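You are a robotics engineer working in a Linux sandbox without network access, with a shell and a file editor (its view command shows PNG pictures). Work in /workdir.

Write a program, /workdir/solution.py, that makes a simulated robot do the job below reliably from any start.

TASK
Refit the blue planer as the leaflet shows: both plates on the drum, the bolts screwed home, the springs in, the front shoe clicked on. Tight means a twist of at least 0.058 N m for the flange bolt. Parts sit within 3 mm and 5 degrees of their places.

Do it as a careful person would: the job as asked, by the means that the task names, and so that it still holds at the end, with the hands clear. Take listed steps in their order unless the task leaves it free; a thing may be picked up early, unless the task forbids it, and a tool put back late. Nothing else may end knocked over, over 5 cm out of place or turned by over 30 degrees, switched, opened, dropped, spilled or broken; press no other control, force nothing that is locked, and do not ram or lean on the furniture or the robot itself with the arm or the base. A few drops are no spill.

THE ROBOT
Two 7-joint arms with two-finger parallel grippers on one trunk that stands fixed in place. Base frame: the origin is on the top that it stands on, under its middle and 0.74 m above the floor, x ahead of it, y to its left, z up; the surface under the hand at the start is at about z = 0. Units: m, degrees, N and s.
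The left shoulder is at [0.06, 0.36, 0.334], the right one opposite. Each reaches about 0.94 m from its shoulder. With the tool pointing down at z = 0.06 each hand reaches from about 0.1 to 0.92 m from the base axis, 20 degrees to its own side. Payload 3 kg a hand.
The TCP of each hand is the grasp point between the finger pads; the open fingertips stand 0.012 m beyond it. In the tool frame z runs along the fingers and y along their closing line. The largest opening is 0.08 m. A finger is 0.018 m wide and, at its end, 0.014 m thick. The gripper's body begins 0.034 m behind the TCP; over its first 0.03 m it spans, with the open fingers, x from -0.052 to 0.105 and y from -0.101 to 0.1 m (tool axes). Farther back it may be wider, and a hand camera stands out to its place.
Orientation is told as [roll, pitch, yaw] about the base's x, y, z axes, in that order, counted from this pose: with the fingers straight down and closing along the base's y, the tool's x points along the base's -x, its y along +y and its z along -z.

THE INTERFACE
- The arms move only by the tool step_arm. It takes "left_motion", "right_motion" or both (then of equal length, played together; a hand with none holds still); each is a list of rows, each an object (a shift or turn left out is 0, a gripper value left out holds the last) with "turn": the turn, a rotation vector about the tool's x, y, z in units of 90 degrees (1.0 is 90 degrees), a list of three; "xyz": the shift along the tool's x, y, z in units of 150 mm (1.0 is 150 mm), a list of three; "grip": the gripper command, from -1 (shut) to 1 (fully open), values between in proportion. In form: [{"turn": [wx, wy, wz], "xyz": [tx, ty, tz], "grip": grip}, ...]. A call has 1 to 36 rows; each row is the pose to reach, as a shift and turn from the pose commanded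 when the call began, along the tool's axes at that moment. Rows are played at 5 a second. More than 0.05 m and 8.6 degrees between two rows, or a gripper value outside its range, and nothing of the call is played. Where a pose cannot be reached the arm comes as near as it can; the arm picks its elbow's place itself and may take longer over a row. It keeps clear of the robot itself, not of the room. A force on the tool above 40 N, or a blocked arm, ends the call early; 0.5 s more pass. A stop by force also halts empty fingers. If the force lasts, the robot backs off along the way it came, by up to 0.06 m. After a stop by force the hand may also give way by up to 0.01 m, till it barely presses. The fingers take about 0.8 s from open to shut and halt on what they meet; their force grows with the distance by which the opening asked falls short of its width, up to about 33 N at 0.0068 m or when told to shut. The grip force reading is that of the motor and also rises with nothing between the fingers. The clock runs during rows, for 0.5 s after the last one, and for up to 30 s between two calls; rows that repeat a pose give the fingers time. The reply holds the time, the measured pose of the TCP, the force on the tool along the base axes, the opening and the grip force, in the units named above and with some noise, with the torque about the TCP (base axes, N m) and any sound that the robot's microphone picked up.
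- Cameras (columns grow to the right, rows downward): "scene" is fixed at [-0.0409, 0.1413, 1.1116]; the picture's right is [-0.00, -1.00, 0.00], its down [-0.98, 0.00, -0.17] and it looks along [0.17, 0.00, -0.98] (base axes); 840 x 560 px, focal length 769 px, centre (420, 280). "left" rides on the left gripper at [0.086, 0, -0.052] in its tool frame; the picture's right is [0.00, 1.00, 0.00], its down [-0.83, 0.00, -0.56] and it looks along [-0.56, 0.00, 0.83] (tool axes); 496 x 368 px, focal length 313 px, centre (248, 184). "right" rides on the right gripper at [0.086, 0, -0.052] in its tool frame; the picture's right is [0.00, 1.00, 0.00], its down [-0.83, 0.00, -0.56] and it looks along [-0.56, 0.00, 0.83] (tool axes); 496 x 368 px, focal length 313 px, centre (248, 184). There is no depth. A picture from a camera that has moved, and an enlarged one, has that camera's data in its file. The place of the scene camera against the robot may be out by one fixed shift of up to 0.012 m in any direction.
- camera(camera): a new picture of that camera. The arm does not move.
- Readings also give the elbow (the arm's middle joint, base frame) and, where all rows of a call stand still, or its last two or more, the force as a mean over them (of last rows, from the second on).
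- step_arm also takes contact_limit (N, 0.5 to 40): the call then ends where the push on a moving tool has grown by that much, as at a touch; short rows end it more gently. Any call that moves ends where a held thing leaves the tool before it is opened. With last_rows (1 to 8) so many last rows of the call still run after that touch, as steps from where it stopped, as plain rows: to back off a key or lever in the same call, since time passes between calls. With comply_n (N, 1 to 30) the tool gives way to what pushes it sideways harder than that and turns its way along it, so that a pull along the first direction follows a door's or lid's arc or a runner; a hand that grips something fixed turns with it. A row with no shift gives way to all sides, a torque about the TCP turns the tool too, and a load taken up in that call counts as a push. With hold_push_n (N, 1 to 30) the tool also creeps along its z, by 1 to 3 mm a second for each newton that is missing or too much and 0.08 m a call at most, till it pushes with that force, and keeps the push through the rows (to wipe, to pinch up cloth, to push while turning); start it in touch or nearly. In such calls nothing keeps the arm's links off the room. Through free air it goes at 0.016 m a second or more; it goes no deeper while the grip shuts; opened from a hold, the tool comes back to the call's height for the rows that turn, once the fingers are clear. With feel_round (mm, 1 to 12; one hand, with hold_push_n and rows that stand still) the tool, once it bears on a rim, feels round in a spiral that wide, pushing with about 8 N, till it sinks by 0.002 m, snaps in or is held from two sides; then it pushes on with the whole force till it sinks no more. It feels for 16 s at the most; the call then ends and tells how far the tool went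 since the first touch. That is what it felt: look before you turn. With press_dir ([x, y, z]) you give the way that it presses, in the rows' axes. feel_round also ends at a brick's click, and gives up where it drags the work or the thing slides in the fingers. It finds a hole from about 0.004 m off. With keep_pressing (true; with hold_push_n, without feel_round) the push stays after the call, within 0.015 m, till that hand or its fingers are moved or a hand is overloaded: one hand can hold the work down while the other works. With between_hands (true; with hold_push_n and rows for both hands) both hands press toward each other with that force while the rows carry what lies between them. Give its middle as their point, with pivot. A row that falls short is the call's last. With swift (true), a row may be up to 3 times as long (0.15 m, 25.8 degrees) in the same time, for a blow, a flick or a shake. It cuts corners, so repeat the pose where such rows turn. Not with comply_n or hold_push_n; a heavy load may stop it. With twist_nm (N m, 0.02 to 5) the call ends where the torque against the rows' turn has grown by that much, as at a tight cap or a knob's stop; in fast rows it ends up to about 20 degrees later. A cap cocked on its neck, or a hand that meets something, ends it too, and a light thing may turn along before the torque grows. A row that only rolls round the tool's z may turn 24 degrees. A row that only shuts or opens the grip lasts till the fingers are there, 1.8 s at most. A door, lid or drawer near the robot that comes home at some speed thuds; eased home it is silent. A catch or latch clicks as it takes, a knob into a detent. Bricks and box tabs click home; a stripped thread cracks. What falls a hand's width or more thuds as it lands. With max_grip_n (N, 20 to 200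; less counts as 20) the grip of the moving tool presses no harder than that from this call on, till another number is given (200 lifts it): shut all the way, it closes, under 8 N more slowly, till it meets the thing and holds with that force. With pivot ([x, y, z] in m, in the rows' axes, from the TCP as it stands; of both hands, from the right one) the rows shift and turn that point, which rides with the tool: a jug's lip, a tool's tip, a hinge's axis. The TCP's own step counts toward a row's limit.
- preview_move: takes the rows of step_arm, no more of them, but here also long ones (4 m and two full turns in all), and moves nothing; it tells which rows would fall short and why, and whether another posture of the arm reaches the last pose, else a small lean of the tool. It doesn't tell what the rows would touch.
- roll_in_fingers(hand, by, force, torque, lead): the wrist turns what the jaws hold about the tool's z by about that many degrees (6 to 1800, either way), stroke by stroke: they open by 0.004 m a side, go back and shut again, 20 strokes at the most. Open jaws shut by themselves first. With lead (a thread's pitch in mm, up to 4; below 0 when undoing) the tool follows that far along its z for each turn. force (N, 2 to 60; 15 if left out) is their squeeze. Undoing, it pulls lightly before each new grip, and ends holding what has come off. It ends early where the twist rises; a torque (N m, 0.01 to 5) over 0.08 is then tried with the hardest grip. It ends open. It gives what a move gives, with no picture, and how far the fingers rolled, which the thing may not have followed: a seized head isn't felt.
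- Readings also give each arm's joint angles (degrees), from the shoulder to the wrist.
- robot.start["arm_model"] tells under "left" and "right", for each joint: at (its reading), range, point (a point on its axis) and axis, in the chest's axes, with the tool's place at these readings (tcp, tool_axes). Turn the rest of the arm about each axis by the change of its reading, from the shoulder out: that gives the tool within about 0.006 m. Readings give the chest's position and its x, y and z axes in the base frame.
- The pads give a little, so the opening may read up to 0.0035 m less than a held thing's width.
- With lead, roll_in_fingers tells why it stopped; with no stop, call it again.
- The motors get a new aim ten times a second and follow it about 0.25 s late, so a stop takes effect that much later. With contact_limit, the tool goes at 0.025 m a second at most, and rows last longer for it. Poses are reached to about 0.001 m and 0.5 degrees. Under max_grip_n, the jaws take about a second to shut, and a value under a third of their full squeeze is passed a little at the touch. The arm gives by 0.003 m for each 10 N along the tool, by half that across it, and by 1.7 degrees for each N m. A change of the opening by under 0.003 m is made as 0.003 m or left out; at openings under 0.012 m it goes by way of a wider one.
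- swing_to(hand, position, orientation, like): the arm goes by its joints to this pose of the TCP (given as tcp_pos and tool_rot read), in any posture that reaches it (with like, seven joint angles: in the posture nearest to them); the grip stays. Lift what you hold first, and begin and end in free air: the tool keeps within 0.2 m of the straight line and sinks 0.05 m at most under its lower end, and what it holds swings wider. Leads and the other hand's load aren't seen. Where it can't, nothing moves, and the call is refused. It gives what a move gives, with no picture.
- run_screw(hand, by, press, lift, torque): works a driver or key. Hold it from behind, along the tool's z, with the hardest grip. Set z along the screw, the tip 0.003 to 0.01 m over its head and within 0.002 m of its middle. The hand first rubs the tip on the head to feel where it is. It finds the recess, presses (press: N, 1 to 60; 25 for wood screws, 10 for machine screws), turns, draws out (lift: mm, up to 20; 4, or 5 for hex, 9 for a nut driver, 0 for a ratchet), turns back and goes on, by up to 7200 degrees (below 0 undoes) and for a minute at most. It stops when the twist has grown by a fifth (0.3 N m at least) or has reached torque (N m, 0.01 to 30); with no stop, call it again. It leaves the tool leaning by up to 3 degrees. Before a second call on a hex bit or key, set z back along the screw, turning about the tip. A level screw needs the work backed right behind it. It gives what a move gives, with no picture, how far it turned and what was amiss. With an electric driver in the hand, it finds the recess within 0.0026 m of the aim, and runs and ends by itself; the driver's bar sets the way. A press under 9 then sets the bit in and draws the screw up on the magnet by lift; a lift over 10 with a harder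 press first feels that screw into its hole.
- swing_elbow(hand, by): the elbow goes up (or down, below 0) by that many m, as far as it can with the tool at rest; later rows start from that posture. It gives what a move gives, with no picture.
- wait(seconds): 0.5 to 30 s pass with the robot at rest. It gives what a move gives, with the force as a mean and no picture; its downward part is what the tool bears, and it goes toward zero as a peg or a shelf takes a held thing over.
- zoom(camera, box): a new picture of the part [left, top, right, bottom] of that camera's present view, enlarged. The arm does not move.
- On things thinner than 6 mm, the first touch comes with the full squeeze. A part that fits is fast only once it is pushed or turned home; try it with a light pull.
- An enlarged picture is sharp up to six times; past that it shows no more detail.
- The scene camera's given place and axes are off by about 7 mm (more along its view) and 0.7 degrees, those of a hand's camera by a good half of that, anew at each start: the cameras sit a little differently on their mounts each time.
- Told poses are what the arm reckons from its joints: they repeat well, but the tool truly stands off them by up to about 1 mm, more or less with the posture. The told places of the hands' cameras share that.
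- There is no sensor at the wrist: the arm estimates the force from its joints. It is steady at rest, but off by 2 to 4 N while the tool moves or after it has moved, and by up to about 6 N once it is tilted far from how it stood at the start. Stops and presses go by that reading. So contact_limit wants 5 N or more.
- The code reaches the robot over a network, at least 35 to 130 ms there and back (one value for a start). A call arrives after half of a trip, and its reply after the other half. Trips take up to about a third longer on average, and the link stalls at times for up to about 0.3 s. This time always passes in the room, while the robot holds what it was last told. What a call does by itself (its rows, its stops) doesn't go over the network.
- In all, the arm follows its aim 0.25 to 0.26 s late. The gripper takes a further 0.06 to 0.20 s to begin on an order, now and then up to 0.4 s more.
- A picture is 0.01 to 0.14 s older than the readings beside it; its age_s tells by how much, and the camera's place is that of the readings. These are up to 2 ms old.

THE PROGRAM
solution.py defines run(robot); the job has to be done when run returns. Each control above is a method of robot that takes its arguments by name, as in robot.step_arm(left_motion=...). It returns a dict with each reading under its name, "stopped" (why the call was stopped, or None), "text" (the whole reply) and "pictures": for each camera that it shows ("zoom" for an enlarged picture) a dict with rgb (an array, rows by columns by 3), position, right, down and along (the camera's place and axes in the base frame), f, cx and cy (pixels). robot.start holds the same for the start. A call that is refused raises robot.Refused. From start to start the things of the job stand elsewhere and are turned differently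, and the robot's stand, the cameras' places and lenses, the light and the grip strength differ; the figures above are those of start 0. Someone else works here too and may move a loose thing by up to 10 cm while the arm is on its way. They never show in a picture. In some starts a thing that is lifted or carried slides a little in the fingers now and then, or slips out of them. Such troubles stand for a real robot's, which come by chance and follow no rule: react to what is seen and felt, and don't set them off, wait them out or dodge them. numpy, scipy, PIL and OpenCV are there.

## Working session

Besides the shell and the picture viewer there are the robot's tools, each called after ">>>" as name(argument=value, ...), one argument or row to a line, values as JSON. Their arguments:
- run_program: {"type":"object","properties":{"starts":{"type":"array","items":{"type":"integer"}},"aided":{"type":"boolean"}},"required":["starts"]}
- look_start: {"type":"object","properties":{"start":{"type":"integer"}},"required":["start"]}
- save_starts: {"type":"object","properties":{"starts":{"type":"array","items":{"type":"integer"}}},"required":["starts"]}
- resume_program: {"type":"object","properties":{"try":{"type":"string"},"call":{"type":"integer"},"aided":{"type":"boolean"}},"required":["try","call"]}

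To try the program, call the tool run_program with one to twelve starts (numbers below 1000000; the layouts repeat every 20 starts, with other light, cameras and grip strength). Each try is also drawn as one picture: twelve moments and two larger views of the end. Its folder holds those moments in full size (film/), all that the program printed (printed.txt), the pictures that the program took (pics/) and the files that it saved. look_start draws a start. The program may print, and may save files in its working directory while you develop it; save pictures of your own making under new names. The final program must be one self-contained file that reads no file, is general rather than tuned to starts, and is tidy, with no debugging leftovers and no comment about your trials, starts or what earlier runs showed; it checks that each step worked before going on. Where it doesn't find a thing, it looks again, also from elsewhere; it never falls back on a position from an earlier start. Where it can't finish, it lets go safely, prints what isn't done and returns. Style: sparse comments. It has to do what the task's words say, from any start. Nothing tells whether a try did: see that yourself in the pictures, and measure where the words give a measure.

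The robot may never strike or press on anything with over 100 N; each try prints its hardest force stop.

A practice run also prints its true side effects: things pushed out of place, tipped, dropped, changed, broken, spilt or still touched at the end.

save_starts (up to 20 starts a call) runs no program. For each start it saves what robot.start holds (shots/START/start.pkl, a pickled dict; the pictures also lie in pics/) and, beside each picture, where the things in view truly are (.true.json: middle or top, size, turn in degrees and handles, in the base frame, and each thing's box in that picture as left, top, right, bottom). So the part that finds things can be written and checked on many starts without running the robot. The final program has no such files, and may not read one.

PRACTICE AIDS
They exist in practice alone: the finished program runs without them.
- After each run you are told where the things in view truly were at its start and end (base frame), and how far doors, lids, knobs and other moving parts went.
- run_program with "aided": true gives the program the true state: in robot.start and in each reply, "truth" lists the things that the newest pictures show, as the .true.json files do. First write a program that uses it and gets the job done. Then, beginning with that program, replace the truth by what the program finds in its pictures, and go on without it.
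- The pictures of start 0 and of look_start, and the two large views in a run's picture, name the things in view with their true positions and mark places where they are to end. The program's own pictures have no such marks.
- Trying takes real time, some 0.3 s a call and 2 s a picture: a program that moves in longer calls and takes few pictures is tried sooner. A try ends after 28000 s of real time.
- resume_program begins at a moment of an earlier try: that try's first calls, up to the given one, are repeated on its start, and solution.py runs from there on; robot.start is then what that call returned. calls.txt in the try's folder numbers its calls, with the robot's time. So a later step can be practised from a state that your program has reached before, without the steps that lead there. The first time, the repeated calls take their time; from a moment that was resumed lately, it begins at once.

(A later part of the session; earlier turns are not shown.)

```bash
cd /workdir && cat src/04_kinematics.py src/05_hand.py src/06_calib.py src/07_room.py
```

```text
# ---------------------------------------------------------------- arm model

# Balls are rows of x, y, z and radius. These enclose the hand, in the tool's frame.
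WRIST = np.array([(0, 0, -z, 49) for z in (245, 210, 175, 140)], float)
HAND = np.array([(0, y, -68, 36) for y in range(-72, 73, 36)]
                + [(90, 0, -56, 21), (90, 0, -74, 21), (-32, 0, -62, 28), (0, 0, 0, 25)], float)


def placed(T, balls):
    return np.column_stack([carry(T, balls[:, :3]), balls[:, 3]])


class Linkage:
    """Kinematics of one arm, and balls that enclose its links; base is the base frame's pose."""

    def __init__(self, start, side):
        model = start['arm_model'][side]
        chest = pose(start['chest axes'], start['chest position'])
        self.side, self.base = 1 if side == 'left' else -1, np.eye(4)
        self.zero, self.range = np.array(model['at'], float), np.array(model['range'], float)
        p = self.points = carry(chest, np.array(model['point']) * 1000)
        a = self.axes = unit(np.array(model['axis']) @ chest[:3, :3].T)
        self.tool = chest @ pose(model['tool_axes'], model['tcp'])
        self.screws = np.zeros((7, 4, 4))
        self.screws[:, :3, :3], self.screws[:, :3, 3] = np.cross(np.eye(3), a[:, None]), np.cross(p, a)
        foot, upper, fore = p[1] * [1, 1, 0], unit(p[2] - p[1]), a[4] * -self.side
        rows = [(0, foot + [x, 0, z], r) for x, z, r in ((0, 20, 78), (-70, 40, 92), (0, 100, 66), (0, 170, 60))]
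        rows += [(1, foot + 245 * UP - 40 * a[1], 62), (1, p[1] + 68 * a[1], 64), (1, p[1] - 68 * a[1], 64)]
        rows += [(2, p[1] + t * upper + s * a[1], r) for t, s, r in ((80, 40, 62), (160, 0, 60), (230, 0, 60))]
        rows += [(3, p[3] + s * a[3], 62) for s in (50, -50)]
        rows += [(5, p[4] - t * fore - s * a[5], r) for t, s, r in (
            (320, 0, 62), (260, 0, 60), (200, 10, 58), (145, 55, 48), (95, 78, 44), (45, 84, 46), (0, 82, 52),
            (0, 40, 52), (0, 0, 52))]
        rows += [(7, carry(self.tool, [39, 39 * self.side, -122]), 30)]
        self.owners, self.centres, self.radii = map(np.array, zip(*rows))

    def links(self, q):
        """How the base and each link are displaced from where they were at the start."""
        turns = np.radians(q - self.zero)[:, None, None]
        steps = np.eye(4) + np.sin(turns) * self.screws + (1 - np.cos(turns)) * self.screws @ self.screws
        return np.array(list(accumulate([self.base, *steps], np.matmul)))

    def frames(self, q):
        links = self.links(q)
        points, axes = ((links[:7, :3, :3] @ v[..., None])[..., 0] for v in (self.points, self.axes))
        return points + links[:7, :3, 3], axes, links[7] @ self.tool

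    def solve(self, goal, q, rounds=40):
        """Joint angles near q that reach the goal, or None."""
        q = np.array(q, float)
        for _ in range(rounds):
            points, axes, T = self.frames(q)
            error = np.r_[(goal[:3, 3] - T[:3, 3]) / 400, cv2.Rodrigues(goal[:3, :3] @ T[:3, :3].T)[0].ravel()]
            size = np.linalg.norm(error)
            if size < 2e-3:
                return q
            J = np.vstack([np.cross(axes, T[:3, 3] - points).T / 400, axes.T])
            q += np.degrees(J.T @ np.linalg.solve(J @ J.T + 1e-3 * np.eye(6), error * min(1, 0.4 / size)))
            q = q.clip(self.range[:, 0], self.range[:, 1])
        return None

    def postures(self, goal):
        """Postures with the elbow up or swung a little that reach the goal."""
        wrist = carry(inv(self.base) @ goal, [0, 0, -207]) - self.points[1]
        for swing in (0, 25, -25, 55, -55):
            q = np.array([-self.side * heading(wrist) - swing, 10, swing, 125, 0, 50, 0])
            _, axes, T = self.frames(q)
            roll = untwist(inv(T) @ aligned(goal, 2, T[:3, 2]))[5] * (axes[6] @ T[:3, 2])
            middle = self.range[6].mean()
            q[6] = np.clip((roll - middle + 180) % 360 - 180 + middle, *self.range[6])
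            q = self.solve(goal, q)
            if q is not None:
                yield q

    def slack(self, q):
        """The way left to the nearest joint limit; the elbow's bend is the same in every posture and needs less."""
        return (np.minimum(q - self.range[:, 0], self.range[:, 1] - q) + [0, 0, 0, 7, 0, 0, 0]).min()

    def balls(self, q):
        """Balls for the column with the upper arm, the elbow and the forearm, and the tool's pose."""
        links = self.links(q)
        centres = (links[self.owners, :3, :3] @ self.centres[..., None])[..., 0] + links[self.owners, :3, 3]
        return *np.split(np.column_stack([centres, self.radii]), (10, 17)), links[7] @ self.tool

    @lru_cache(4)
    def at_rest(self, *q):
        """All the balls, in the base frame."""
        *balls, tool = self.balls(np.array(q))
        return placed(inv(self.base), np.vstack([*balls, placed(tool, WRIST), placed(tool, HAND)]))


# ---------------------------------------------------------------- one arm and its camera

class Hand:
    """Poses are in the base frame at first, and in the planer's frame once that is found."""

    def __init__(self, robot, side):
        self.robot, self.side = robot, side
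        self.linkage = Linkage(robot.start, side)
        picture = robot.start['pictures'][side]
        self.f, self.frame = picture['f'], np.array(picture['rgb'].shape[1::-1], float)
        self.mount, self.told_mount, self.offsets, self.calibrated = MOUNT, MOUNT, [], False
        self.bias, self.heard_snap = np.zeros(3), False
        self.read(robot.start)
        self.aim = self.tool

    def rebase(self, planer):
        self.linkage.base, self.tool, self.aim = (inv(planer) @ T for T in (self.linkage.base, self.tool, self.aim))

    def read(self, reply):
        side, told = self.side, np.eye(4)
        told[:3, :3] = Rotation.from_euler('xyz', reply[side + '_tool_rot'], degrees=True).as_matrix()
        told[:3, 3] = np.array(reply[side + '_tcp_pos']) * 1000
        self.tool = at(*-self.bias) @ self.linkage.base @ told @ DOWN
        self.q = np.array(reply[side + '_joint angles'], float)
        self.force = self.linkage.base[:3, :3] @ reply[side + '_ft_force']
        self.opening, self.stopped = reply[side + '_opening'] * 1000, reply['stopped']
        self.heard_snap |= 'snap' in reply['text'].partition('heard:')[2].partition('\n')[0]

    def rows(self, path, opening=None):
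        grip = {} if opening is None else {'grip': float(np.clip(opening / 40 - 1, -1, 1))}
        steps = [untwist(inv(self.aim) @ T) for T in path]
        return {self.side + '_motion': [{'xyz': (v[:3] / 150).tolist(), 'turn': (v[3:] / 90).tolist(), **grip}
                                        for v in steps]}

    def play(self, path, opening=None, **options):
        """Run through the poses; True unless the call was stopped."""
        for i in range(0, len(path), 36):
            part = path[i:i + 36]
            self.read(self.robot.step_arm(**self.rows(part, opening), **options))
            self.aim = self.tool if self.stopped or 'hold_push_n' in options else part[-1]
            if self.stopped:
                return False
        return True

    def reaches(self, vias):
        return self.side + ' hand would fall short' not in self.robot.preview_move(**self.rows(vias))

    def has_posture(self, goal):
        reply = self.robot.preview_move(**self.rows([goal]))
        return self.side + ' hand would fall short' not in reply or 'another posture' in reply['text']

    def move(self, *vias, speed=150, opening=None):
        """Straight through free air, made good once if the arm ends off the goal."""
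        goal = vias[-1]
        for _ in range(2):
            if not self.play(polyline(self.aim, vias, speed / 5, 7.5) + [goal], opening):
                raise Trouble(f'the {self.side} arm was stopped: {self.stopped}')
            length, turn = gap(self.tool, goal)
            if length < 1.5 and turn < 0.8:
                return
            self.aim, vias = self.tool, [goal]
        if length > 4 or turn > 2:
            raise Trouble(f'the {self.side} arm fell short')

    def feel(self, goal, limit=6, speed=12):
        """Slowly toward the goal; True on a touch. The force is only estimated, so it must be felt twice."""
        return not any(self.play(polyline(self.aim, [goal], speed / 5, 3) + [goal], contact_limit=limit)
                       for _ in range(2))

    def feel_round(self, reach):
        """Press down lightly and feel round for a hole."""
        self.play([self.aim] * 2, hold_push_n=5, feel_round=reach, press_dir=(-self.aim[2, :3]).tolist())

    def wipe(self, shift):
        """Move across while pressing down lightly."""
        self.play(polyline(self.aim, [at(*shift) @ self.aim], 2, 3), hold_push_n=6, press_dir=(-self.aim[2, :3]).tolist())

    def grip(self, opening):
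        self.play([self.aim] * 2, opening)

    def roll(self, by, torque):
        """One stroke on a screw's head; True if the torque was reached."""
        self.read(self.robot.roll_in_fingers(hand=self.side, by=by, force=15, torque=torque, lead=1))
        self.aim = self.tool
        return 'torque asked' in (self.stopped or '')

    def swing(self, q):
        goal = self.linkage.frames(q)[2]
        told = inv(self.linkage.base) @ goal @ DOWN
        turn = Rotation.from_matrix(told[:3, :3]).as_euler('xyz', degrees=True)
        self.read(self.robot.swing_to(hand=self.side, position=(told[:3, 3] / 1000).tolist(),
                                      orientation=turn.tolist(), like=q.tolist()))
        self.aim = self.tool
        if self.stopped:
            raise Trouble(f'the {self.side} arm was stopped: {self.stopped}')

    def swings(self, *postures):
        with suppress(self.robot.Refused):
            for q in postures:
                self.swing(q)
            return True
        return False

    def look(self, points=None, margin=0.0):
        """A picture, enlarged to the given points and a margin round them."""
        if points is None:
            picture = self.robot.camera(camera=self.side)['pictures'][self.side]
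        else:
            seen = carry(inv(self.tool @ self.mount), np.atleast_2d(points))
            depth = seen[:, 2:].clip(30)
            uv = self.frame / 2 + self.f * seen[:, :2] / depth
            low, high = (uv - margin * self.f / depth).min(0), (uv + margin * self.f / depth).max(0)
            half = self.frame / 2 * np.clip(((high - low) / self.frame).max(), 1 / 6, 1)
            middle = np.clip((low + high) / 2, half, self.frame - half)
            window = np.r_[middle - half, middle + half].round().astype(int).tolist()
            picture = self.robot.zoom(camera=self.side, box=window)['pictures']['zoom']
        told = self.linkage.base @ pose([picture[k] for k in ('right', 'down', 'along')], picture['position'])
        if not self.calibrated:
            self.offsets.append((inv(self.tool @ MOUNT) @ told)[2, 3])
            self.told_mount = MOUNT @ at(z=np.mean(self.offsets))
        view = View(picture, self, told, self.opening)
        if self.calibrated:
            # A picture's pose is steadier than the tool's reading.
            self.bias += 0.5 * (self.tool - view.tool)[:3, 3]
            self.aim = self.tool = view.tool
        return view


def facing(target, distance, yaw, pitch=34.25):
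    """The tool's pose whose camera looks at the target; the default pitch looks straight down."""
    turn = rz(yaw) @ ry(pitch) @ DOWN @ MOUNT
    turn[:3, 3] = target - distance * turn[:3, 2]
    return turn @ inv(MOUNT)

# ---------------------------------------------------------------- finding the planer, setting the cameras right

def pad_terms(views, mount):
    return [(view, PADS[s], lambda x, s=s, view=view: inv(mount(x)) @ at(y=s * view.opening / 2), [])
            for view in views for s in (-1, 1)]


def mount_from_fingers(view):
    """The camera's place on the hand, from one whole picture of the open fingers."""
    steps = np.arange(-14, 14.1, 0.7)
    shifts = box(steps, steps, steps[::2])
    worth = sum(view.agreement(pad, place(None), shifts, [], 1.0) for _, pad, place, _ in pad_terms([view], lambda _: MOUNT))
    mount = MOUNT @ at(*-shifts[worth.argmax()])
    return mount @ at(*refine(pad_terms([view], lambda x: mount @ at(*x)), [2, 2, 2], (1.0, 0.6)))


def find_planer(view):
    """The planer's pose in a picture from above, and how well it fits."""
    middle = view.on_level(view.centre, -BENCH)
    steps = np.arange(-330, 331, 7.0)
    spots = box(middle[0] + steps, middle[1] + steps, (-BENCH,))
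    spots = spots[view.inside(view.pixels(spots))]
    C, found = inv(view.camera), []
    for yaw in range(0, 360, 5):
        worth = view.agreement(PLANER, C @ at(*middle) @ rz(yaw), (spots - middle) @ C[:3, :3].T, [], 7, 80)
        found.append((worth.max(), at(*spots[worth.argmax()]) @ rz(yaw)))
    found.sort(key=lambda f: -f[0])
    return max((fit(PLANER, T, [view], [5, 5, 5, 1e-3, 1e-3, 3], (7, 5, 3, 2)) for _, T in found[:6]), key=lambda f: f[1])


def calibrate(hand, planer, finger_views, planer_views):
    """Set the hand's camera mount; give the planer's pose as this arm reckons it, and the worst fit."""
    start, terms, seen = hand.mount, [], []
    for k, view in enumerate(planer_views):
        T = inv(view.camera) @ planer
        T = view.camera @ at(*view.slide(PLANER, T, view.fingers(), 9)) @ T
        seen.append(inv(view.camera) @ fit(PLANER, T, [view], [3, 3, 6, 1, 1, 1], (2.5, 1.5, 0.8))[0])

        def place(x, k=k, view=view):
            return inv(view.tool @ twist(x[12 + 6 * k:18 + 6 * k]) @ start @ twist(x[:6])) @ planer @ twist(x[6:12])
        terms.append((view, PLANER, place, view.fingers()))
    sigma = np.array([1.5] * 3 + [0.5] * 3 + [10, 10, 10, 0.1, 0.1, 3] + ([0.25] * 3 + [0.08] * 3) * len(seen))
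    pads = pad_terms(finger_views, lambda x: start @ twist(x[:6]))
    x = least_squares(lambda x: np.concatenate([2 * untwist(inv(t[2](x)) @ T) for t, T in zip(terms, seen)] + [
        x / sigma, 3 * (start @ twist(x[:6]) @ inv(start))[:3, 3]]), np.zeros(len(sigma))).x
    x = refine(terms + pads, sigma, (1.2, 0.8, 0.5, 0.5), x)
    hand.mount = start @ twist(x[:6])
    fingers = sorted(view.support(pad, place(x)) for view, pad, place, _ in pads)[-2:]
    return planer @ twist(x[6:12]), min(fingers + [view.support(PLANER, place(x), b) for view, _, place, b in terms])


# ---------------------------------------------------------------- moving about

# Left to the leaflets, the wall and the work at the next place.
KEEP_OUT = np.array([(100, 500, 30, 700, -50), (145, 500, 30, 700, 115), (145, 500, -900, -250, 115),
                     (320, 900, -900, 700, 500), (-190, 145, -900, -322, -85)])
BLOCKS = np.vstack([FIXTURES, KEEP_OUT])
# The mast between the arms and its foot, in the base frame.
MAST = np.array([(-0.16 * z, 0, z, 20) for z in range(110, 900, 30)], float)
MAST_FOOT = np.array([(-130, 73, -27, 27, 106), (-54, 54, -54, 54, 55)], float)
BODY = skin([np.vstack([box((-17, 17), (-98, 98), (-34,)), box((-19, 19), (-101, 101), (-45,)),
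                        box((-21, 21), (-100, 100), (-112,))]),
             box((-52, -20), (-17, 17), (-81, -43)), box((71, 107), (-14, 14), (-84, -46)),
             np.vstack([box((80,), (-5, 5), (-80, -68)), box((20,), (-5, 5), (-106, -94))])], 7)
TIPS = {side: skin(finger_solids(side), 2.5) for side in (-1, 1)}
HIGH, SWING_HEIGHT = 75, 200
PARKING = np.array([(0, -20, 0, 125, 0, 75, 0), (-70, -20, 0, 125, 0, 75, 0), (-155, 0, 0, 125, 0, 55, 0)], float)
WAYS = sorted(product(range(-150, 181, 30), (34.25, 17, 0, 50, -15)),
              key=lambda way: abs(way[1] - 34.25) + 0.15 * abs(way[0]) + 0.3 * abs(way[1]))


def outside(points, blocks):
    """By how much each point lies beside and above each block."""
    x, y, z = points.T[:3, :, None]
    return np.array([np.maximum(blocks[:, 0] - x, x - blocks[:, 1]), np.maximum(blocks[:, 2] - y, y - blocks[:, 3]),
                     z - blocks[:, 4]])


def apart(a, b):
    return (np.linalg.norm(a[:, None, :3] - b[:, :3], axis=2) - a[:, 3:] - b[:, 3]).min()


def over(balls, blocks):
    return (np.linalg.norm(outside(balls, blocks).clip(0), axis=0) - balls[:, 3:]).min()


def has_room(tool, opening, need, things=()):
    """Whether the hand stays this clear; its body counts as 4 mm larger, a height under its fingers threefold."""
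    fingers = np.vstack([TIPS[s] + [0, s * opening / 2, 0] for s in (-1, 1)])
    for stride, (points, extra, weight) in product((13, 1), ((BODY, 4, 1), (fingers, 0, 3))):
        points = carry(tool, points[::stride])
        low, high = points.min(0) - 14, points.max(0) + 14
        near = BLOCKS[(BLOCKS[:, [0, 2]] < high[:2]).all(1) & (BLOCKS[:, [1, 3, 4]] > low).all(1)]
        if (outside(points, near) * [[[1]], [[1]], [[weight]]]).max(0).min(initial=99) < need + extra:
            return False
        for thing in things if stride == 1 else ():
            close = points[np.linalg.norm(points - thing.pose[:3, 3], axis=1) < thing.kind.radius + 14]
            if thing.kind.shape.distance(carry(inv(thing.pose), close)).min(initial=99) < need + extra:
                return False
    return True


class Cell:
    """Both arms, of which one works while the other stands turned away."""

    def __init__(self, robot):
        self.robot, self.things = robot, []
        self.hands = {side: Hand(robot, side) for side in ('left', 'right')}
        self.hand, self.parked = self.hands['right'], set()

    def clear(self, tool, column, elbow=WRIST[:0], forearm=WRIST[:0]):
        """Whether the hand and these links stay clear of the robot, and the arm of the fixtures."""
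        linkage, other = self.hand.linkage, next(h for h in self.hands.values() if h is not self.hand)
        arm = np.vstack([elbow, forearm, placed(tool, WRIST)])
        moving = np.vstack([arm, placed(tool, HAND)])
        local = placed(inv(linkage.base), moving)
        if (over(arm, BLOCKS) < 5 or apart(local, MAST) < -4 or apart(moving[len(elbow):], column) < 30
                or apart(local, other.linkage.at_rest(*other.q)) < 24):
            return False
        return over(local, MAST_FOOT) > 5 or over(np.vstack([local[:len(arm)], local[-1]]), MAST_FOOT) > 5 and (
            outside(carry(inv(linkage.base) @ tool, BODY), MAST_FOOT).max(0).min() > 6)

    def fits(self, q, slack=5):
        if q is None or self.hand.linkage.slack(q) < slack:
            return False
        *balls, tool = self.hand.linkage.balls(q)
        return self.clear(tool, *balls)

    def follow(self, q, start, vias):
        """The posture in which a straight move through the vias would end, or None."""
        for T in polyline(start, vias, 60, 20):
            q = self.hand.linkage.solve(T, q)
            if not self.fits(q):
                return None
        return q

    def postures(self, goal, then=()):
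        """Postures high over the goal from which the arm gets down to it and on through further poses."""
        column = self.hand.linkage.balls(self.hand.q)[0][:4]
        for q in self.hand.linkage.postures(goal) if all(self.clear(T, column) for T in (goal, *then[-1:])) else ():
            if self.fits(q, 10) and self.follow(q, goal, then) is not None:
                q = self.follow(q, goal, [raised(goal, SWING_HEIGHT)])
                if q is not None:
                    yield q

    def can_reach(self, goal, then=()):
        return next(self.postures(goal, then), None) is not None

    def travel(self, goal, then=(), opening=None, hanging=0.0):
        """Up, across and down to the goal, in a posture that also serves for the poses to follow."""
        hand = self.hand
        for height in (max(HIGH, SOLE + 15 + hanging), SWING_HEIGHT):
            vias = [raised(hand.aim, height), raised(goal, height), goal]
            free = all(has_room(T, 80, 9) for T in polyline(vias[0], vias[1:2], 40, 15))
            if free and self.follow(hand.q, hand.aim, [*vias, *then]) is not None and hand.reaches([*vias, *then]):
                return hand.move(*vias, opening=opening)
        high = raised(goal, SWING_HEIGHT)
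        if all(hand.has_posture(T) for T in (goal, high)):
            hand.move(raised(hand.aim, SWING_HEIGHT))
            for q in islice(self.postures(goal, then), 2):
                if (hand.swings(q) or hand.swings(PARKING[0], q)) and hand.reaches([high, goal, *then]):
                    return hand.move(high, goal, opening=opening)
        raise NoWay(f'the {hand.side} arm finds no way there')

    def use(self, side):
        """Turn the other arm away and bring this one out."""
        for hand in sorted(self.hands.values(), key=lambda h: h.side == side):
            if hand.side != side and hand.side not in self.parked:
                if hand is self.hand:
                    hand.move(raised(hand.aim, SWING_HEIGHT))
                for q in PARKING:
                    hand.swing(q)
                self.parked.add(hand.side)
            elif hand.side == side and side in self.parked:
                for q in PARKING[1::-1]:
                    hand.swing(q)
                self.parked.remove(side)
        self.hand = self.hands[side]

    def view(self, target, margin, distance=180, unlike=(), ways=WAYS):
        """A picture of the target from the first yaw and pitch that is free and differs from earlier views."""
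        for extra, (yaw, pitch) in product((0, 100), ways):
            goal = facing(target, distance + extra, yaw, pitch)
            eye = (goal @ MOUNT)[:3, 3]
            if (all(angle(eye - target, v.camera[:3, 3] - target) > 27 for v in unlike)
                    and outside(np.linspace(target, eye, 30)[4:], FIXTURES).max(0).min() > 2
                    and has_room(goal, 80, 9, self.things) and self.can_reach(goal)):
                with suppress(NoWay):
                    self.travel(goal)
                    return self.hand.look(target, margin)
        raise NoWay('there is no way to look there')

    def bring_out(self, side):
        """Make this arm the working one, with its camera set right against the planer."""
        self.use(side)
        hand = self.hand
        if hand.calibrated:
            return
        hand.grip(80)
        hand.rebase(hand.linkage.base)
        known = [h for h in self.hands.values() if h.calibrated]
        hand.rebase(inv(known[0].linkage.base) if known else self.seek_planer())
        for attempt in range(3):
            self.travel(facing(np.array([-60, 60 * attempt, 0]), 380, 0))
            hand.mount = mount_from_fingers(hand.look())
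            fingers = [hand.look(carry(hand.tool @ at(y=40 * s), PADS[s].points), 3) for s in (-1, 1)]
            aside = -80 * hand.linkage.side
            views = [self.view(np.array([0, -15, 0]), 62, 180 + 20 * attempt, ways=ways) for ways in (
                [(0, 34), (aside, 34)], [(0, 0), (aside / 2, 0)], [(aside, 10), (-aside, 10)])]
            planer, worth = calibrate(hand, np.eye(4), fingers, views)
            if worth > 0.4:
                hand.rebase(planer)
                hand.calibrated = True
                return
        raise NoWay(f'the {side} camera could not be set right')

    def seek_planer(self):
        hand = self.hand
        for x, y in ((300, 30), (380, -120), (380, 180), (520, 30)):
            q = next(hand.linkage.postures(facing(np.array([x, y, 0]), 550, 0)), None)
            if q is not None:
                hand.swing(q)
                view = hand.look()
                hand.mount = mount_from_fingers(view)
                planer, worth = find_planer(view)
                if worth > 0.45:
                    return planer
        raise NoWay('the planer was not found')
```

```bash
cd /workdir && cat src/09_work.py
```

```text
# ---------------------------------------------------------------- ways to hold the parts

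HOVER, SPREAD, TIGHT = 32, 23.4, 0.1
# By how much the fingers open beyond a part, and how clear they stay of other things.
ROOM = (7, 2.0), (5.5, 1.0), (4, 0.2)


def leaning(tilt, depth):
    """The tool's pose over a part's top, tilted about the closing line, with the fingers reaching this deep."""
    a = math.radians(abs(tilt))
    return at(z=9 * math.sin(a) + 8.6 * math.cos(a) - depth) @ ry(tilt) @ DOWN @ at(z=-3.4)


def swerve(tool):
    """How far the tool is from pointing down with its camera toward the robot."""
    return math.degrees(math.acos(min(1.0, -tool[2, 2]))) + 0.06 * abs(heading(-tool[:3, 0]))


class Hold:
    """The tool's pose on a part as the fingers meet it, and the part's pose and width in the shut hand."""

    def __init__(self, tool, width, cost, skew=np.eye(4), plain=True):
        self.meets, self.held, self.width, self.cost, self.plain = skew @ tool, inv(tool), width, cost, plain
        self.on_hex, self.least = width == BOLT.width, width - 3.5


def top_holds(kind, skews=((0, 0),), asides=(0, 7, -7, 14, -14), shorts=(0, 1, 2.4), yaws=(0,)):
    """Closing fingers turn a bolt onto its flats and right a spring, so these may be met askew."""
    return [Hold(rz(yaw) @ at(x=aside) @ leaning(tilt, kind.depth - short), kind.width,
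                 0.5 * abs(tilt) + abs(roll) + 0.3 * abs(spin) + 30 * abs(aside) / kind.radius + 6 * short,
                 rz(spin) @ at(z=-3) @ rx(roll) @ at(z=3), not (aside or short and kind.round))
            for yaw, tilt, (roll, spin), aside, short in product(yaws, range(-40, 41, 10), skews, asides, shorts)]


def side_holds(width, z, most):
    """A round part is pinched at this height near the ends of the fingers, from any side."""
    return [Hold(at(z=z) @ ry(tilt) @ DOWN @ at(x, 0, -7.6 - abs(x) / 4), width, 30 + tilt ** 2 / 300 + abs(x))
            for tilt, x in product(span(most, 5), (0, 4, -4))]


HOLDS = {
    **{kind: top_holds(kind, yaws=(0, 180)) for kind in PLATES},
    BOLT: top_holds(BOLT, [(0, spin) for spin in span(18, 9)], (0,), (0, 1.5)) + side_holds(14, -6.6, 180),
    SPRING: top_holds(SPRING, [(roll, 0) for roll in span(12, 6)], (0, 2, -2), (0, 1.5)) + side_holds(14, -2.8, 120),
    SHOE: top_holds(SHOE) + [Hold(at(33 * np.sign(tilt), 0, -8.3) @ rx(180) @ leaning(tilt, 7), SHOE.width, 30)
                             for tilt in span(50, 5) if tilt]}


def likenesses(thing, on_hex):
    """Turns of a part that make no difference to a hold."""
    if not thing.kind.round or on_hex:
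        return turned(np.eye(4), 360, thing.kind.symmetry)
    ends = [np.eye(4)] + [at(z=-SPRING.height) @ rx(180)] * (thing.kind is SPRING)
    return [end @ rz(a + heading((thing.pose @ end)[2] if thing.tilt > 3 else (thing.pose @ end)[0] * [1, -1, 1, 1]))
            for end in ends for a in range(0, 360, 15)]


class Grip:
    """A hold on a given part, which is turned by one of its likenesses."""

    def __init__(self, thing, hold, likeness):
        self.thing, self.kind, self.hold, self.likeness = thing, thing.kind, hold, likeness
        self.tool, self.opening, self.reachable = thing.pose @ likeness @ hold.meets, hold.width, None
        self.cost = hold.cost + 0.3 * swerve(self.tool) + 50 * abs(self.tool[2, 1])


def grips(thing, plain=False):
    """The ways to take a part, the least awkward first."""
    found = []
    for on_hex in (False, True):
        holds = [hold for hold in HOLDS[thing.kind] if hold.on_hex == on_hex and (hold.plain or not plain)]
        for likeness in likenesses(thing, on_hex) if holds else ():
            rises = (thing.pose @ likeness)[2] @ np.array([hold.meets for hold in holds])
            found += [Grip(thing, holds[i], likeness) for i in np.flatnonzero((rises[:, 2] < -0.55) & (abs(rises[:, 1]) < 0.5))]
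    return sorted(found, key=lambda grip: grip.cost)


def pinches(thing, leans=range(-40, 61, 10), rolls=range(-24, 25, 12)):
    """Ways to take a part just as it lies, across its narrow way; it may turn between the closing fingers."""
    kind, points, found = thing.kind, carry(thing.pose, thing.kind.skin), []
    frames = [at(*thing.middle) @ rz(yaw) for yaw in range(0, 360, 6 if kind.round else 1)]
    if not kind.round:
        narrowest = turned_on(min(frames, key=lambda T: np.ptp(points @ T[:3, 1])), 180)
        frames = [T @ rx(roll) @ at(aside) for T, roll, aside in product(narrowest, rolls, span(36, 6))]
    for frame in frames:
        x, y, z = carry(inv(frame), points).T
        low, high = z[abs(x) < 8].min(initial=99), z[abs(x) < 8].max(initial=-99)
        ends = [low + 1, low + 3] + [high - 8.5, high - 6] * int(high - low > 16)
        for end, lean in product([end for end in ends if end < high - 1], leans):
            tool = frame @ at(z=end) @ leaning(lean, 0)
            local = carry(inv(tool), points)
            between, beyond = (local[(abs(local[:, 0]) < 11) & (local[:, 2] < deep), 1] for deep in (13, 19))
            width = np.ptp(between) if len(between) else 99
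            if width < 70 and local[:, 2].min() > -28 and (kind.round or np.ptp(beyond) < width + 3.5):
                cost = 4 * np.ptp(y) + 8 * (end - low) + np.linalg.norm(frame[:3, 3] - thing.middle)
                hold = Hold(inv(thing.pose) @ tool @ at(y=between.min() + width / 2), width, cost)
                hold.least = 2
                found.append(Grip(thing, hold, np.eye(4)))
    return found


class Goals:
    """Poses to bring a part to, on its seat or on the bench, and which holds are known to serve for that."""

    def __init__(self, poses, seated=False):
        self.poses, self.seated = np.reshape(poses, (-1, 4, 4)), seated
        self.served, self.stations = {}, {}


def entries(kind, seat):
    """The poses in which a part is let go: plates lean to clear the rear sole, bolts stand on their thread."""
    edge = at(0, -kind.width / 2, -kind.height)
    if kind in PLATES:
        return Goals([seat @ edge @ rx(17) @ inv(edge)], True)
    return Goals(turned_on(at(z=BOLT_TRAVEL * (kind is BOLT)) @ seat, 15 if kind.round else 180), True)


def turned_on(T, step):
    return [T @ rz(a) for a in range(0, 360, step)]


def turning(tool, axis, by, step=15):
    """Poses that turn the tool about an upright line through a point."""
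    count = max(1, math.ceil(abs(by) / step))
    return [at(*axis) @ rz(by * (i + 1) / count) @ at(*-axis) @ tool for i in range(count)]


# ---------------------------------------------------------------- handling the parts

class Porter(Scout):
    """Takes parts up and sets them down."""

    def __init__(self, robot):
        super().__init__(robot)
        self.taken = None
        self.start_afresh()

    def start_afresh(self):
        self.delivered, self.tried, self.visited, self.bumps = False, [], [], 0

    def roomy(self, ways):
        """The grips that leave the hand room, the roomiest first, one for each way of turning the tool."""
        seen = set()
        for (spare, need), grip in product(ROOM[:3 - self.bumps % 3], sorted(ways, key=lambda grip: grip.cost)):
            turn = (grip.thing, *grip.tool[:3, :3].round(1).ravel())
            if turn not in seen and has_room(grip.tool, grip.hold.width + spare, need, self.besides(grip.thing)):
                seen.add(turn)
                grip.opening = grip.hold.width + spare
                yield grip

    def settings(self, thing, hold, goals):
        """Tool poses that bring the held part to one of the goals, each with the poses to follow."""
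        screws = hold.on_hex and goals.seated
        short = at(z={BOLT: 0 if screws else 1.8, SPRING: 3, SHOE: 2}.get(thing.kind, 7))
        tools = goals.poses @ inv(hold.held)
        tools = tools[tools[:, 2, 2] < (-0.55 if goals.seated else -0.25)]
        for tool in sorted(tools, key=lambda T: swerve(rz(-30 * screws) @ T)):
            then = [tool] + (turning(tool, (tool @ hold.held)[:3, 3], -60) if screws else [])
            if (all(has_room(short @ T, hold.width + 4, 0.5, self.besides(thing)) for T in then)
                    and self.can_reach(at(z=HOVER) @ tool, then)):
                yield tool, then

    def serves(self, grip, goals):
        key = grip.hold.held.tobytes()
        if key not in goals.served:
            goals.served[key] = any(self.settings(grip.thing, grip.hold, goals))
        return goals.served[key]

    def within_reach(self, grip):
        if grip.reachable is None:
            grip.reachable = self.can_reach(at(z=HOVER) @ grip.tool, [grip.tool])
        return grip.reachable

    def holds(self, hold):
        return hold.least < self.hand.opening < hold.width + 1.5

    def pick(self, grip):
        hand, thing = self.hand, grip.thing
        before = Thing(thing.kind, thing.pose)
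        self.look_again(thing)
        moved = at(*thing.middle - before.middle) if thing.kind.round else thing.pose @ inv(before.pose)
        tool = moved @ grip.tool
        hand.move(at(z=thing.kind.depth + 8) @ tool, speed=60, opening=grip.opening)
        if hand.feel(tool, 6, 20) and hand.tool[2, 3] - tool[2, 3] > 2:
            self.bumps += 1
            raise Trouble(f'the fingers met something on their way to the {thing.kind.name}')
        hand.grip(0)
        if not self.holds(grip.hold):
            raise Trouble(f'the {thing.kind.name} was not gripped')
        self.things.remove(thing)
        self.taken = tool
        hand.move(at(z=HOVER) @ hand.aim, speed=40)

    def in_hand(self, grip, held):
        """The part's pose in the fingers, where it may have slid from the pose last known."""
        hand, kind = self.hand, grip.kind
        if not self.holds(grip.hold):
            raise Trouble(f'the {kind.name} has left the fingers')
        held = held @ inv(grip.likeness)
        view = hand.look(carry(hand.tool @ held, kind.shape.corners), 8)
        return between_fingers(kind, view, held) @ grip.likeness

    def present(self, grip, hold, goals):
        """Bring the held part over one of the goals, and give that."""
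        for tool, then in islice(self.settings(grip.thing, hold, goals), 6):
            hanging = tool[2, 3] - carry(tool @ hold.held, grip.kind.shape.corners)[:, 2].min()
            with suppress(NoWay):
                self.travel(at(z=HOVER + 10 * (grip.kind is SHOE)) @ tool, then, hanging=hanging)
                return tool @ hold.held
        raise NoWay(f'the {grip.kind.name} cannot be set down')

    def let_go(self, kind):
        hand, self.taken = self.hand, None
        hand.grip(hand.opening + 5)
        hand.move(hand.aim @ at(z=-HOVER) if kind in PLATES else at(z=HOVER) @ hand.aim, speed=50)

    def set_down(self, grip, goals):
        hand = self.hand
        tool = self.present(grip, grip.hold, goals) @ inv(grip.hold.held)
        hand.move(at(z=16) @ tool, speed=60)
        hand.feel(tool, 5.5, 10)
        self.let_go(grip.kind)

    def insert(self, grip, goals):
        """Set the held part on its seat and let go of it; a bolt that is held by its head is started on its thread."""
        hand, kind, hold = self.hand, grip.kind, grip.hold
        clear, short = {BOLT: (9, 2.5), SPRING: (12, 5), SHOE: (30, 5)}.get(kind, (11, 8))
        for _ in range(4):
            part, self.delivered = self.present(grip, hold, goals), True
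            expected, hold = hold, Hold(inv(self.in_hand(grip, hold.held)), hold.width, 0)
            if gap(hold.held, expected.held)[1] > 6:
                continue
            self.register(Thing(kind, hand.tool @ hold.held))
            tool = part @ inv(hold.held)
            hand.move(at(z=clear) @ tool, speed=60)
            hand.feel(at(z=-2) @ tool, 5.5, 10)
            if hand.tool[2, 3] - tool[2, 3] > short and kind not in PLATES:
                hand.feel_round(3)
            if hand.tool[2, 3] - tool[2, 3] < short:
                if hold.on_hex and swerve(tool) < 15:
                    hand.move(at(z=-1) @ hand.aim)
                    hand.play(turning(hand.aim, part[:3, 3], -60, 7.5))
                return self.let_go(kind)
        raise Trouble(f'the {kind.name} did not go in')

    def bring(self, ways, goals):
        """Carry a part to one of the goals by the first of these grips that will do; False if none does."""
        for grip in islice((g for g in ways if self.serves(g, goals) and self.within_reach(g)), 12):
            if self.approach(grip.tool, [], grip.opening + 14 * grip.kind.round):
                self.pick(grip)
                (self.insert if goals.seated else self.set_down)(grip, goals)
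                return True
        return False

    def approach(self, tool, then, opening):
        """Go to a place just over the tool's pose; False if there is no way to, or it was twice of no use."""
        with suppress(NoWay):
            if sum(np.less(gap(tool, T), (3, 8)).all() for T in self.tried) < 2:
                self.tried.append(tool)
                self.travel(at(z=HOVER) @ tool, [tool, *then], opening)
                return True
        return False

    def recover(self):
        """Put back what is held, draw the hand up and forget where the loose parts were."""
        hand, taken, self.taken = self.hand, self.taken, None
        hand.aim = hand.tool
        if taken is not None:
            with suppress(Trouble, self.robot.Refused):
                if hand.opening > 2:
                    hand.move(at(z=HOVER) @ hand.aim, speed=50)
                    self.travel(at(z=HOVER) @ taken)
                    hand.feel(taken, 6, 20)
                    self.delivered = False
            self.lost_at = np.r_[hand.tool[:2, 3], floors(hand.tool[:3, 3]).max()]
        with suppress(Trouble, self.robot.Refused):
            hand.grip(max(hand.opening, 12) + 4)
            hand.move(at(z=HOVER) @ hand.aim, speed=50)
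        self.forget()
```

```bash
cd /workdir && cat src/10_shift.py src/11_fit.py
```

```text
# ---------------------------------------------------------------- parts that lie awkwardly

# Tilts at which a part stays on the bench, each with the tilts from which it falls there.
STANDS = {SETTING: {0: (0, 15, -15)}, CLAMP: {0: (0, 15, -15)}, BOLT: {67: (67, 78), 102: (102, 118)},
          SPRING: {0: (0, 16), 90: (90,)}, SHOE: {0: (0,), 56: (56, 78), 90: (87,), 180: (180,)}}


def leans(thing):
    return thing.kind is SHOE and 20 < thing.tilt < 70


def rocking(shoe):
    """The poses of a leaning shoe, high side at +y, as it turns up about the tips of its pegs."""
    T, pegs = shoe.pose @ rz(180 * (shoe.pose[2, 1] < 0)), at(z=-SHOE.height)
    return [T @ pegs @ rx(-a) @ inv(pegs) for a in np.linspace(-4, heading(T[2, 2:0:-1]), 16)]


def on_the_bench(thing, T, spot):
    """The part turned as in T, with its middle over the spot and its foot on the bench."""
    copy = Thing(thing.kind, T, real=thing.real)
    copy.pose = at(*(spot - copy.middle)[:2], BENCH - copy.corners[:, 2].min()) @ T
    return copy


def level(thing):
    """A flat part as it comes to lie on the bench; a leaning shoe is taken to be rocked onto its pegs."""
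    T = rocking(thing)[-1] if thing.kind is SHOE and thing.tilt < 70 else thing.pose
    over = rx(180 * (thing.kind is SHOE and thing.tilt > 70))
    return on_the_bench(thing, rz(heading(T[:3, 0])) @ over, carry(T, thing.kind.middle))


class Shifter(Porter):
    """Gets a part into a place and a pose from which it can be taken to its seat."""

    def handy(self, ways, goals=None):
        """Whether one of these grips could be taken with ease, and would then serve for the goals."""
        ways = (grip for grip in ways
                if has_room(at(z=1) @ grip.tool, grip.hold.width + 7, 3.5, self.besides(grip.thing))
                and (goals is None or self.serves(grip, goals)))
        return any(map(self.within_reach, islice(ways, 20)))

    def distances(self, thing, shift=(0, 0, 0)):
        """How far a part would be from each thing round it after this shift."""
        points = carry(thing.pose, thing.kind.shape.points[::2]) + shift
        return np.r_[outside(points, FIXTURES).max(0).min(0),
                     [t.kind.shape.distance(carry(inv(t.pose), points)).min() for t in self.besides(thing)]]

    @lru_cache(2)
    def open_places(self, hand):
        """Places on the bench, first those where the hand can lean the most ways."""
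        def ways(spot):
            tools = [at(*spot + 25 * UP) @ rz(yaw) @ ry(lean) @ DOWN for yaw in range(0, 360, 60) for lean in (-28, 45)]
            return sum(has_room(T, 30, 1) and self.can_reach(at(z=HOVER) @ T, [T]) for T in tools)

        spots = box(range(-260, 181, 70), range(-250, 501, 70), (BENCH,))
        spots = [spot for spot in spots[self.on_bench(spots)] if floors(spot, 45).max() == BENCH]
        return sorted(spots, key=lambda spot: -ways(spot))

    def clearings(self, thing):
        """Open places with room for this part, well apart."""
        taken = []
        for spot in self.open_places(self.hand):
            if all(np.linalg.norm(spot - other) > 110 for other in taken):
                if (np.linalg.norm(self.unseen - spot, axis=1) < 50).any():
                    self.scan(spot)
                if all(np.linalg.norm(spot - t.middle) > thing.kind.radius + t.kind.radius + 25
                       for t in self.besides(thing)):
                    taken.append(spot)
                    yield spot

    def stations(self, thing, spot, goals):
        """The goals at a spot on the bench from which a part can go on to further goals."""
        kind, poses = thing.kind, []
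        if tuple(spot) not in goals.stations:
            for (rest, tilts), yaw in product(STANDS[kind].items(), range(0, 360, 30)):
                if self.handy(grips(on_the_bench(thing, rz(yaw) @ ry(rest), spot), True), goals):
                    for tilt in tilts:
                        T = on_the_bench(thing, rz(yaw) @ ry(tilt), spot).pose
                        poses += turned_on(T, 360 if kind in PLATES else 180)
            goals.stations[tuple(spot)] = Goals(poses)
        return goals.stations[tuple(spot)]

    def lay(self, thing, seat):
        """Set a part down on the open bench so that it takes the fewest further grips to its seat."""
        ways = list(self.roomy(grips(thing)))
        for steps in (1, 2) if any(map(self.within_reach, ways)) else ():
            for spot in islice(self.clearings(thing), 3):
                goals = seat
                for _ in range(steps):
                    goals = self.stations(thing, spot, goals)
                if self.bring(ways, goals):
                    return spot
        return None

    def move_out(self, thing, _):
        """Take a part out of a tight corner as it lies."""
        if any(np.linalg.norm((spot - thing.middle)[:2]) < 45 for spot in self.visited):
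            return None
        ways = list(self.roomy(pinches(thing) + (grips(thing) if thing.kind is SHOE else [])))
        for spot in islice(self.clearings(thing), 3) if any(map(self.within_reach, ways)) else ():
            copies = [on_the_bench(thing, rz(yaw) @ thing.pose, spot) for yaw in range(0, 360, 30)]
            poses = [copy.pose for copy in copies if thing.kind.round or self.handy(grips(level(copy), True))]
            if self.bring(ways, Goals(poses)):
                self.visited.append(spot)
                return spot
        return None

    def shifted(self, thing, shift):
        """A part as it would be after a shift, or None if it has no place there."""
        kind, end = thing.kind, thing.middle + shift
        fall = thing.corners[:, 2].min() - floors(end).max()
        if fall > 40 or not self.on_bench(end[None])[0] or kind.round and floors(end, -4).max() < floors(end, 4).max():
            return None
        if kind.round:
            return Thing(kind, at(*shift[:2], -max(0.0, fall)) @ thing.pose, real=thing)
        copy = Thing(kind, at(*shift) @ thing.pose, real=thing)
        if self.distances(level(copy))[1:].min() > 3:
            return level(copy)
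        return copy if kind in PLATES and (thing.tilt < 8 or abs(unit(shift) @ thing.pose[:3, 0]) > 0.9) else None

    def shifts(self, thing):
        """Straight free ways along which a part can slide, the shortest first, and the part at their ends."""
        now = self.distances(thing).clip(None, 2.5) - 0.3
        steps, ride = span(100, 5) if thing.kind.round else span(132, 12), 3 * UP * (thing.kind in PLATES)
        for shift in sorted(box(steps, steps, (0,)), key=np.linalg.norm)[1:]:
            copy = self.shifted(thing, shift)
            if copy and all((self.distances(thing, share * shift + ride) > now).all() for share in np.linspace(1, 0.15, 6)):
                yield shift, copy

    def presses(self, thing, tools, opening, path):
        """Those tool poses from which the hand has room and reach for a path of shifts."""
        for need, tool in product((3, 1), sorted(tools, key=swerve)):
            poses = [at(*shift) @ tool for shift in path]
            if (all(has_room(T, opening, need, self.besides(thing)) for T in poses)
                    and self.can_reach(at(z=HOVER) @ poses[0], poses)):
                yield poses

    def touches(self, thing):
        """Openings, each with the tool's poses in which both fingertips or one of them can bear on a part."""
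        kind, tips = thing.kind, [(0, (0, 6, -6, 10, -10)), (76, (45, -45))]
        if kind is SHOE and thing.tilt < 70:
            tops = [carry(rocking(thing)[1], (0, 29, 0)) if thing.tilt > 20 else thing.pose[:3, 3]]
            tips = [(SPREAD * (thing.tilt <= 20), (0,))]
        else:
            points = carry(thing.pose, kind.shape.points)
            tops = [np.r_[p[:2], points[np.hypot(*(points - p).T[:2]) < kind.width / 2 + 7, 2].max()]
                    for p in carry(thing.pose, kind.middle + box((0,) if kind.round else (0, -28, 28), (0,), (0,)))]
        for top, (opening, asides) in product(tops, tips):
            tools = [at(*top) @ rz(yaw) @ at(y=aside) @ leaning(tilt, 0)
                     for yaw, aside, tilt in product(range(0, 360, 15), asides, range(-30, 41, 10))]
            tools = [poses[0] for poses in islice(self.presses(thing, tools, opening, [np.zeros(3)]), 40)]
            if tools:
                yield opening, tools

    def slides(self, thing):
        """Shifts that bring a part to where it can be gripped, then those that at least get it off its tray."""
        def handy(part):
            return self.handy(grips(part, True) if part.kind is SHOE else pinches(part, (-30, 0, 30), (0,)))

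        lower = []
        for shift, copy in islice(self.shifts(thing), 0 if handy(thing) and not leans(thing) else 200):
            if handy(copy):
                yield shift
            elif copy.corners[:, 2].min() < thing.corners[:, 2].min() - 4:
                lower.append(shift)
        yield from lower

    def drag(self, thing, _):
        """Slide a part under the fingertips."""
        hand, touches = self.hand, list(self.touches(thing))
        for shift in self.slides(thing) if touches else ():
            back = 4 * unit(shift)
            for opening, tools in touches:
                for poses in islice(self.presses(thing, tools, opening, [-back, shift / 2, shift]), 3):
                    if self.approach(poses[0], poses[1:], opening):
                        self.look_again(thing)
                        hand.move(at(z=5) @ poses[0], speed=40)
                        hand.feel(at(z=-3) @ poses[0], 6, 10)
                        way = shift + 0.75 * back
                        if thing.kind.round:
                            hand.play(polyline(hand.aim, [at(*T, -1.5) @ hand.aim for T in ((0, 0), way[:2])], 2, 3))
                        else:
                            hand.wipe(way)
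                        return thing.middle + shift
        return None

    def rock(self, shoe, _):
        """Stand a leaning shoe on its pegs: one fingertip leads its high side down till both bear on it."""
        hand, copy = self.hand, self.shifted(shoe, np.zeros(3))
        if not copy or not self.handy(grips(copy, True)):
            return None
        turns = rocking(shoe)
        path = [carry(T, (0, 26, 0)) - carry(turns[-1], (0, 26, 0)) for T in turns]
        tools = [turns[-1] @ rz(yaw) @ leaning(tilt, 0) for yaw, tilt in product((0, 180), range(-30, 31, 10))]
        for poses in islice(self.presses(shoe, tools, SPREAD, path), 3):
            if self.approach(poses[0], poses[-1:], SPREAD):
                self.look_again(shoe)
                hand.move(at(z=3) @ poses[0], speed=40)
                hand.play(poses + poses[-1:])
                hand.feel(at(z=-8) @ hand.aim, 6, 10)
                return copy.middle
        return None

    def shift(self, things, goals):
        """Improve matters for one of the parts, and find it again."""
        for thing in things:
            for way in [self.lay] + [self.rock] * leans(thing) + [self.move_out, self.drag]:
                spot = way(thing, goals)
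                if spot is not None:
                    self.hand.move(at(z=5) @ self.hand.aim, speed=10)
                    self.hand.move(at(z=HOVER) @ self.hand.aim, speed=50)
                    self.things = self.besides(thing)
                    return self.scan(spot)
        raise NoWay(f'there is no way to grip the {things[0].kind.name}')


# ---------------------------------------------------------------- the job

# How far a part may be beside and above its seat, and turned: when home, and when only set on it.
HOME = 1.6, 1.5, 3
ROUGHLY = {BOLT: (2.5, 8, 14), SPRING: (2, 4.5, 8), SHOE: (2.5, 5, 5)}


def in_place(thing, seat, beside, above, turn):
    if not thing:
        return False
    kind = thing.kind
    off = thing.middle - carry(seat, kind.middle)
    yaw = (heading(thing.pose[:3, 0]) + kind.symmetry / 2) % kind.symmetry - kind.symmetry / 2
    return np.hypot(*off[:2]) < beside and off[2] < above and thing.tilt < turn and (kind.round or abs(yaw) < turn)


class Fitter(Shifter):
    """Brings the parts to their seats and makes them fast."""

    def fetch(self, kind, seat):
        goals = entries(kind, seat)
        for _ in range(12):
            things = self.seek(kind)
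            if self.bring(self.roomy(grip for thing in things for grip in grips(thing)), goals):
                return
            self.shift(things, goals)
        raise NoWay(f'the {kind.name} cannot be got at')

    def screw(self, bolt, seat):
        """Turn a started bolt home, a sixth of a turn at a time; True if it came tight."""
        hand, top = self.hand, min(bolt.pose[2, 3], seat[2, 3] + BOLT_TRAVEL)

        def tool(yaw, top):
            return at(*seat[:2, 3], max(top, seat[2, 3])) @ rz(yaw) @ leaning(0, BOLT.depth)

        for start in (30, -150):
            stroke = [tool(start - a, 0) for a in (0, 30, 60)]
            if self.can_reach(at(z=HOVER) @ stroke[0], stroke):
                break
        yaw = start - (start + 5 - heading(bolt.pose[:3, 0])) % 60 + 5
        self.travel(tool(yaw, top + 12), stroke, 16)
        if hand.feel(tool(yaw, top), 6, 15) and hand.tool[2, 3] > tool(yaw, top + 2)[2, 3]:
            raise Trouble('the fingers met something on their way to the bolt')
        for _ in range(38):
            by = max(10, yaw - start + 60)
            tight = hand.roll(by, TIGHT)
            if tight:
                break
            yaw, top = yaw - by + 60, top - by / 360
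            hand.play(turning(hand.aim, seat[:3, 3], 40, 20) + [tool(yaw, top)] * 2, 16)
        hand.move(at(z=HOVER) @ hand.aim, speed=50)
        return tight

    def click(self, seat):
        """Press the shoe down ever harder, giving way to side forces; True if it was heard to take."""
        hand = self.hand
        tools = [seat @ rz(yaw) @ leaning(0, 0) for yaw in (0, 180, 90, -90)]
        if not any(self.can_reach(at(z=HOVER) @ T, [T]) and self.approach(T, [], 12) for T in tools):
            raise NoWay('the shoe cannot be pressed')
        hand.move(at(z=8 - HOVER) @ hand.aim, speed=60)
        hand.feel(at(z=-10) @ hand.aim, 6, 10)
        for _ in range(18):
            step = at(*0.12 * hand.force[:2], -1.3)
            if not hand.play([step @ hand.aim] * 3) or hand.heard_snap or hand.force[2] > 34:
                break
        hand.move(at(z=HOVER + 10) @ hand.aim, speed=50)
        return hand.heard_snap

    def attempt(self, kind, seat):
        """Bring a part to its seat unless one is there, make it fast, and see whether it is home."""
        if not self.delivered:
            self.fetch(kind, seat)
        thing = self.inspect(kind, seat)
        if not in_place(thing, seat, *ROUGHLY.get(kind, HOME)):
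            print(f'The {kind.name} is not on its seat.')
            self.delivered, self.lost_at = False, seat[:3, 3]
            self.forget()
            self.note(thing)
            return False
        if kind in (BOLT, SHOE):
            fast = self.screw(thing, seat) if kind is BOLT else self.click(seat)
            thing = fast and self.inspect(kind, seat)
            if not in_place(thing, seat, *HOME):
                raise Trouble(f'the {kind.name} is not home')
        thing.seated = True
        self.things.append(thing)
        return True

    def fit_part(self, kind, seat):
        """True once the part is home. Where one arm finds no way, the other has a go."""
        sides = ['left', 'right'] if kind in (SPRING, SHOE) else ['right', 'left']
        patience = 15
        self.start_afresh()
        while patience > 0:
            patience -= 1
            try:
                self.bring_out(sides[0])
                if self.attempt(kind, seat):
                    return True
            except (Trouble, self.robot.Refused) as trouble:
                print(f'Setback: {trouble}.')
                self.recover()
                if isinstance(trouble, NoWay):
                    sides.reverse()
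                    self.visited = []
                    patience -= 3
        return False


def run(robot):
    fitter = Fitter(robot)
    for done, (kind, seat) in enumerate(SEATS):
        if not fitter.fit_part(kind, seat):
            print('Not done: ' + ', '.join(kind.name for kind, _ in SEATS[done:]) + '.')
            break
    with suppress(Trouble, robot.Refused):
        fitter.hand.move(raised(fitter.hand.aim, SWING_HEIGHT))
```

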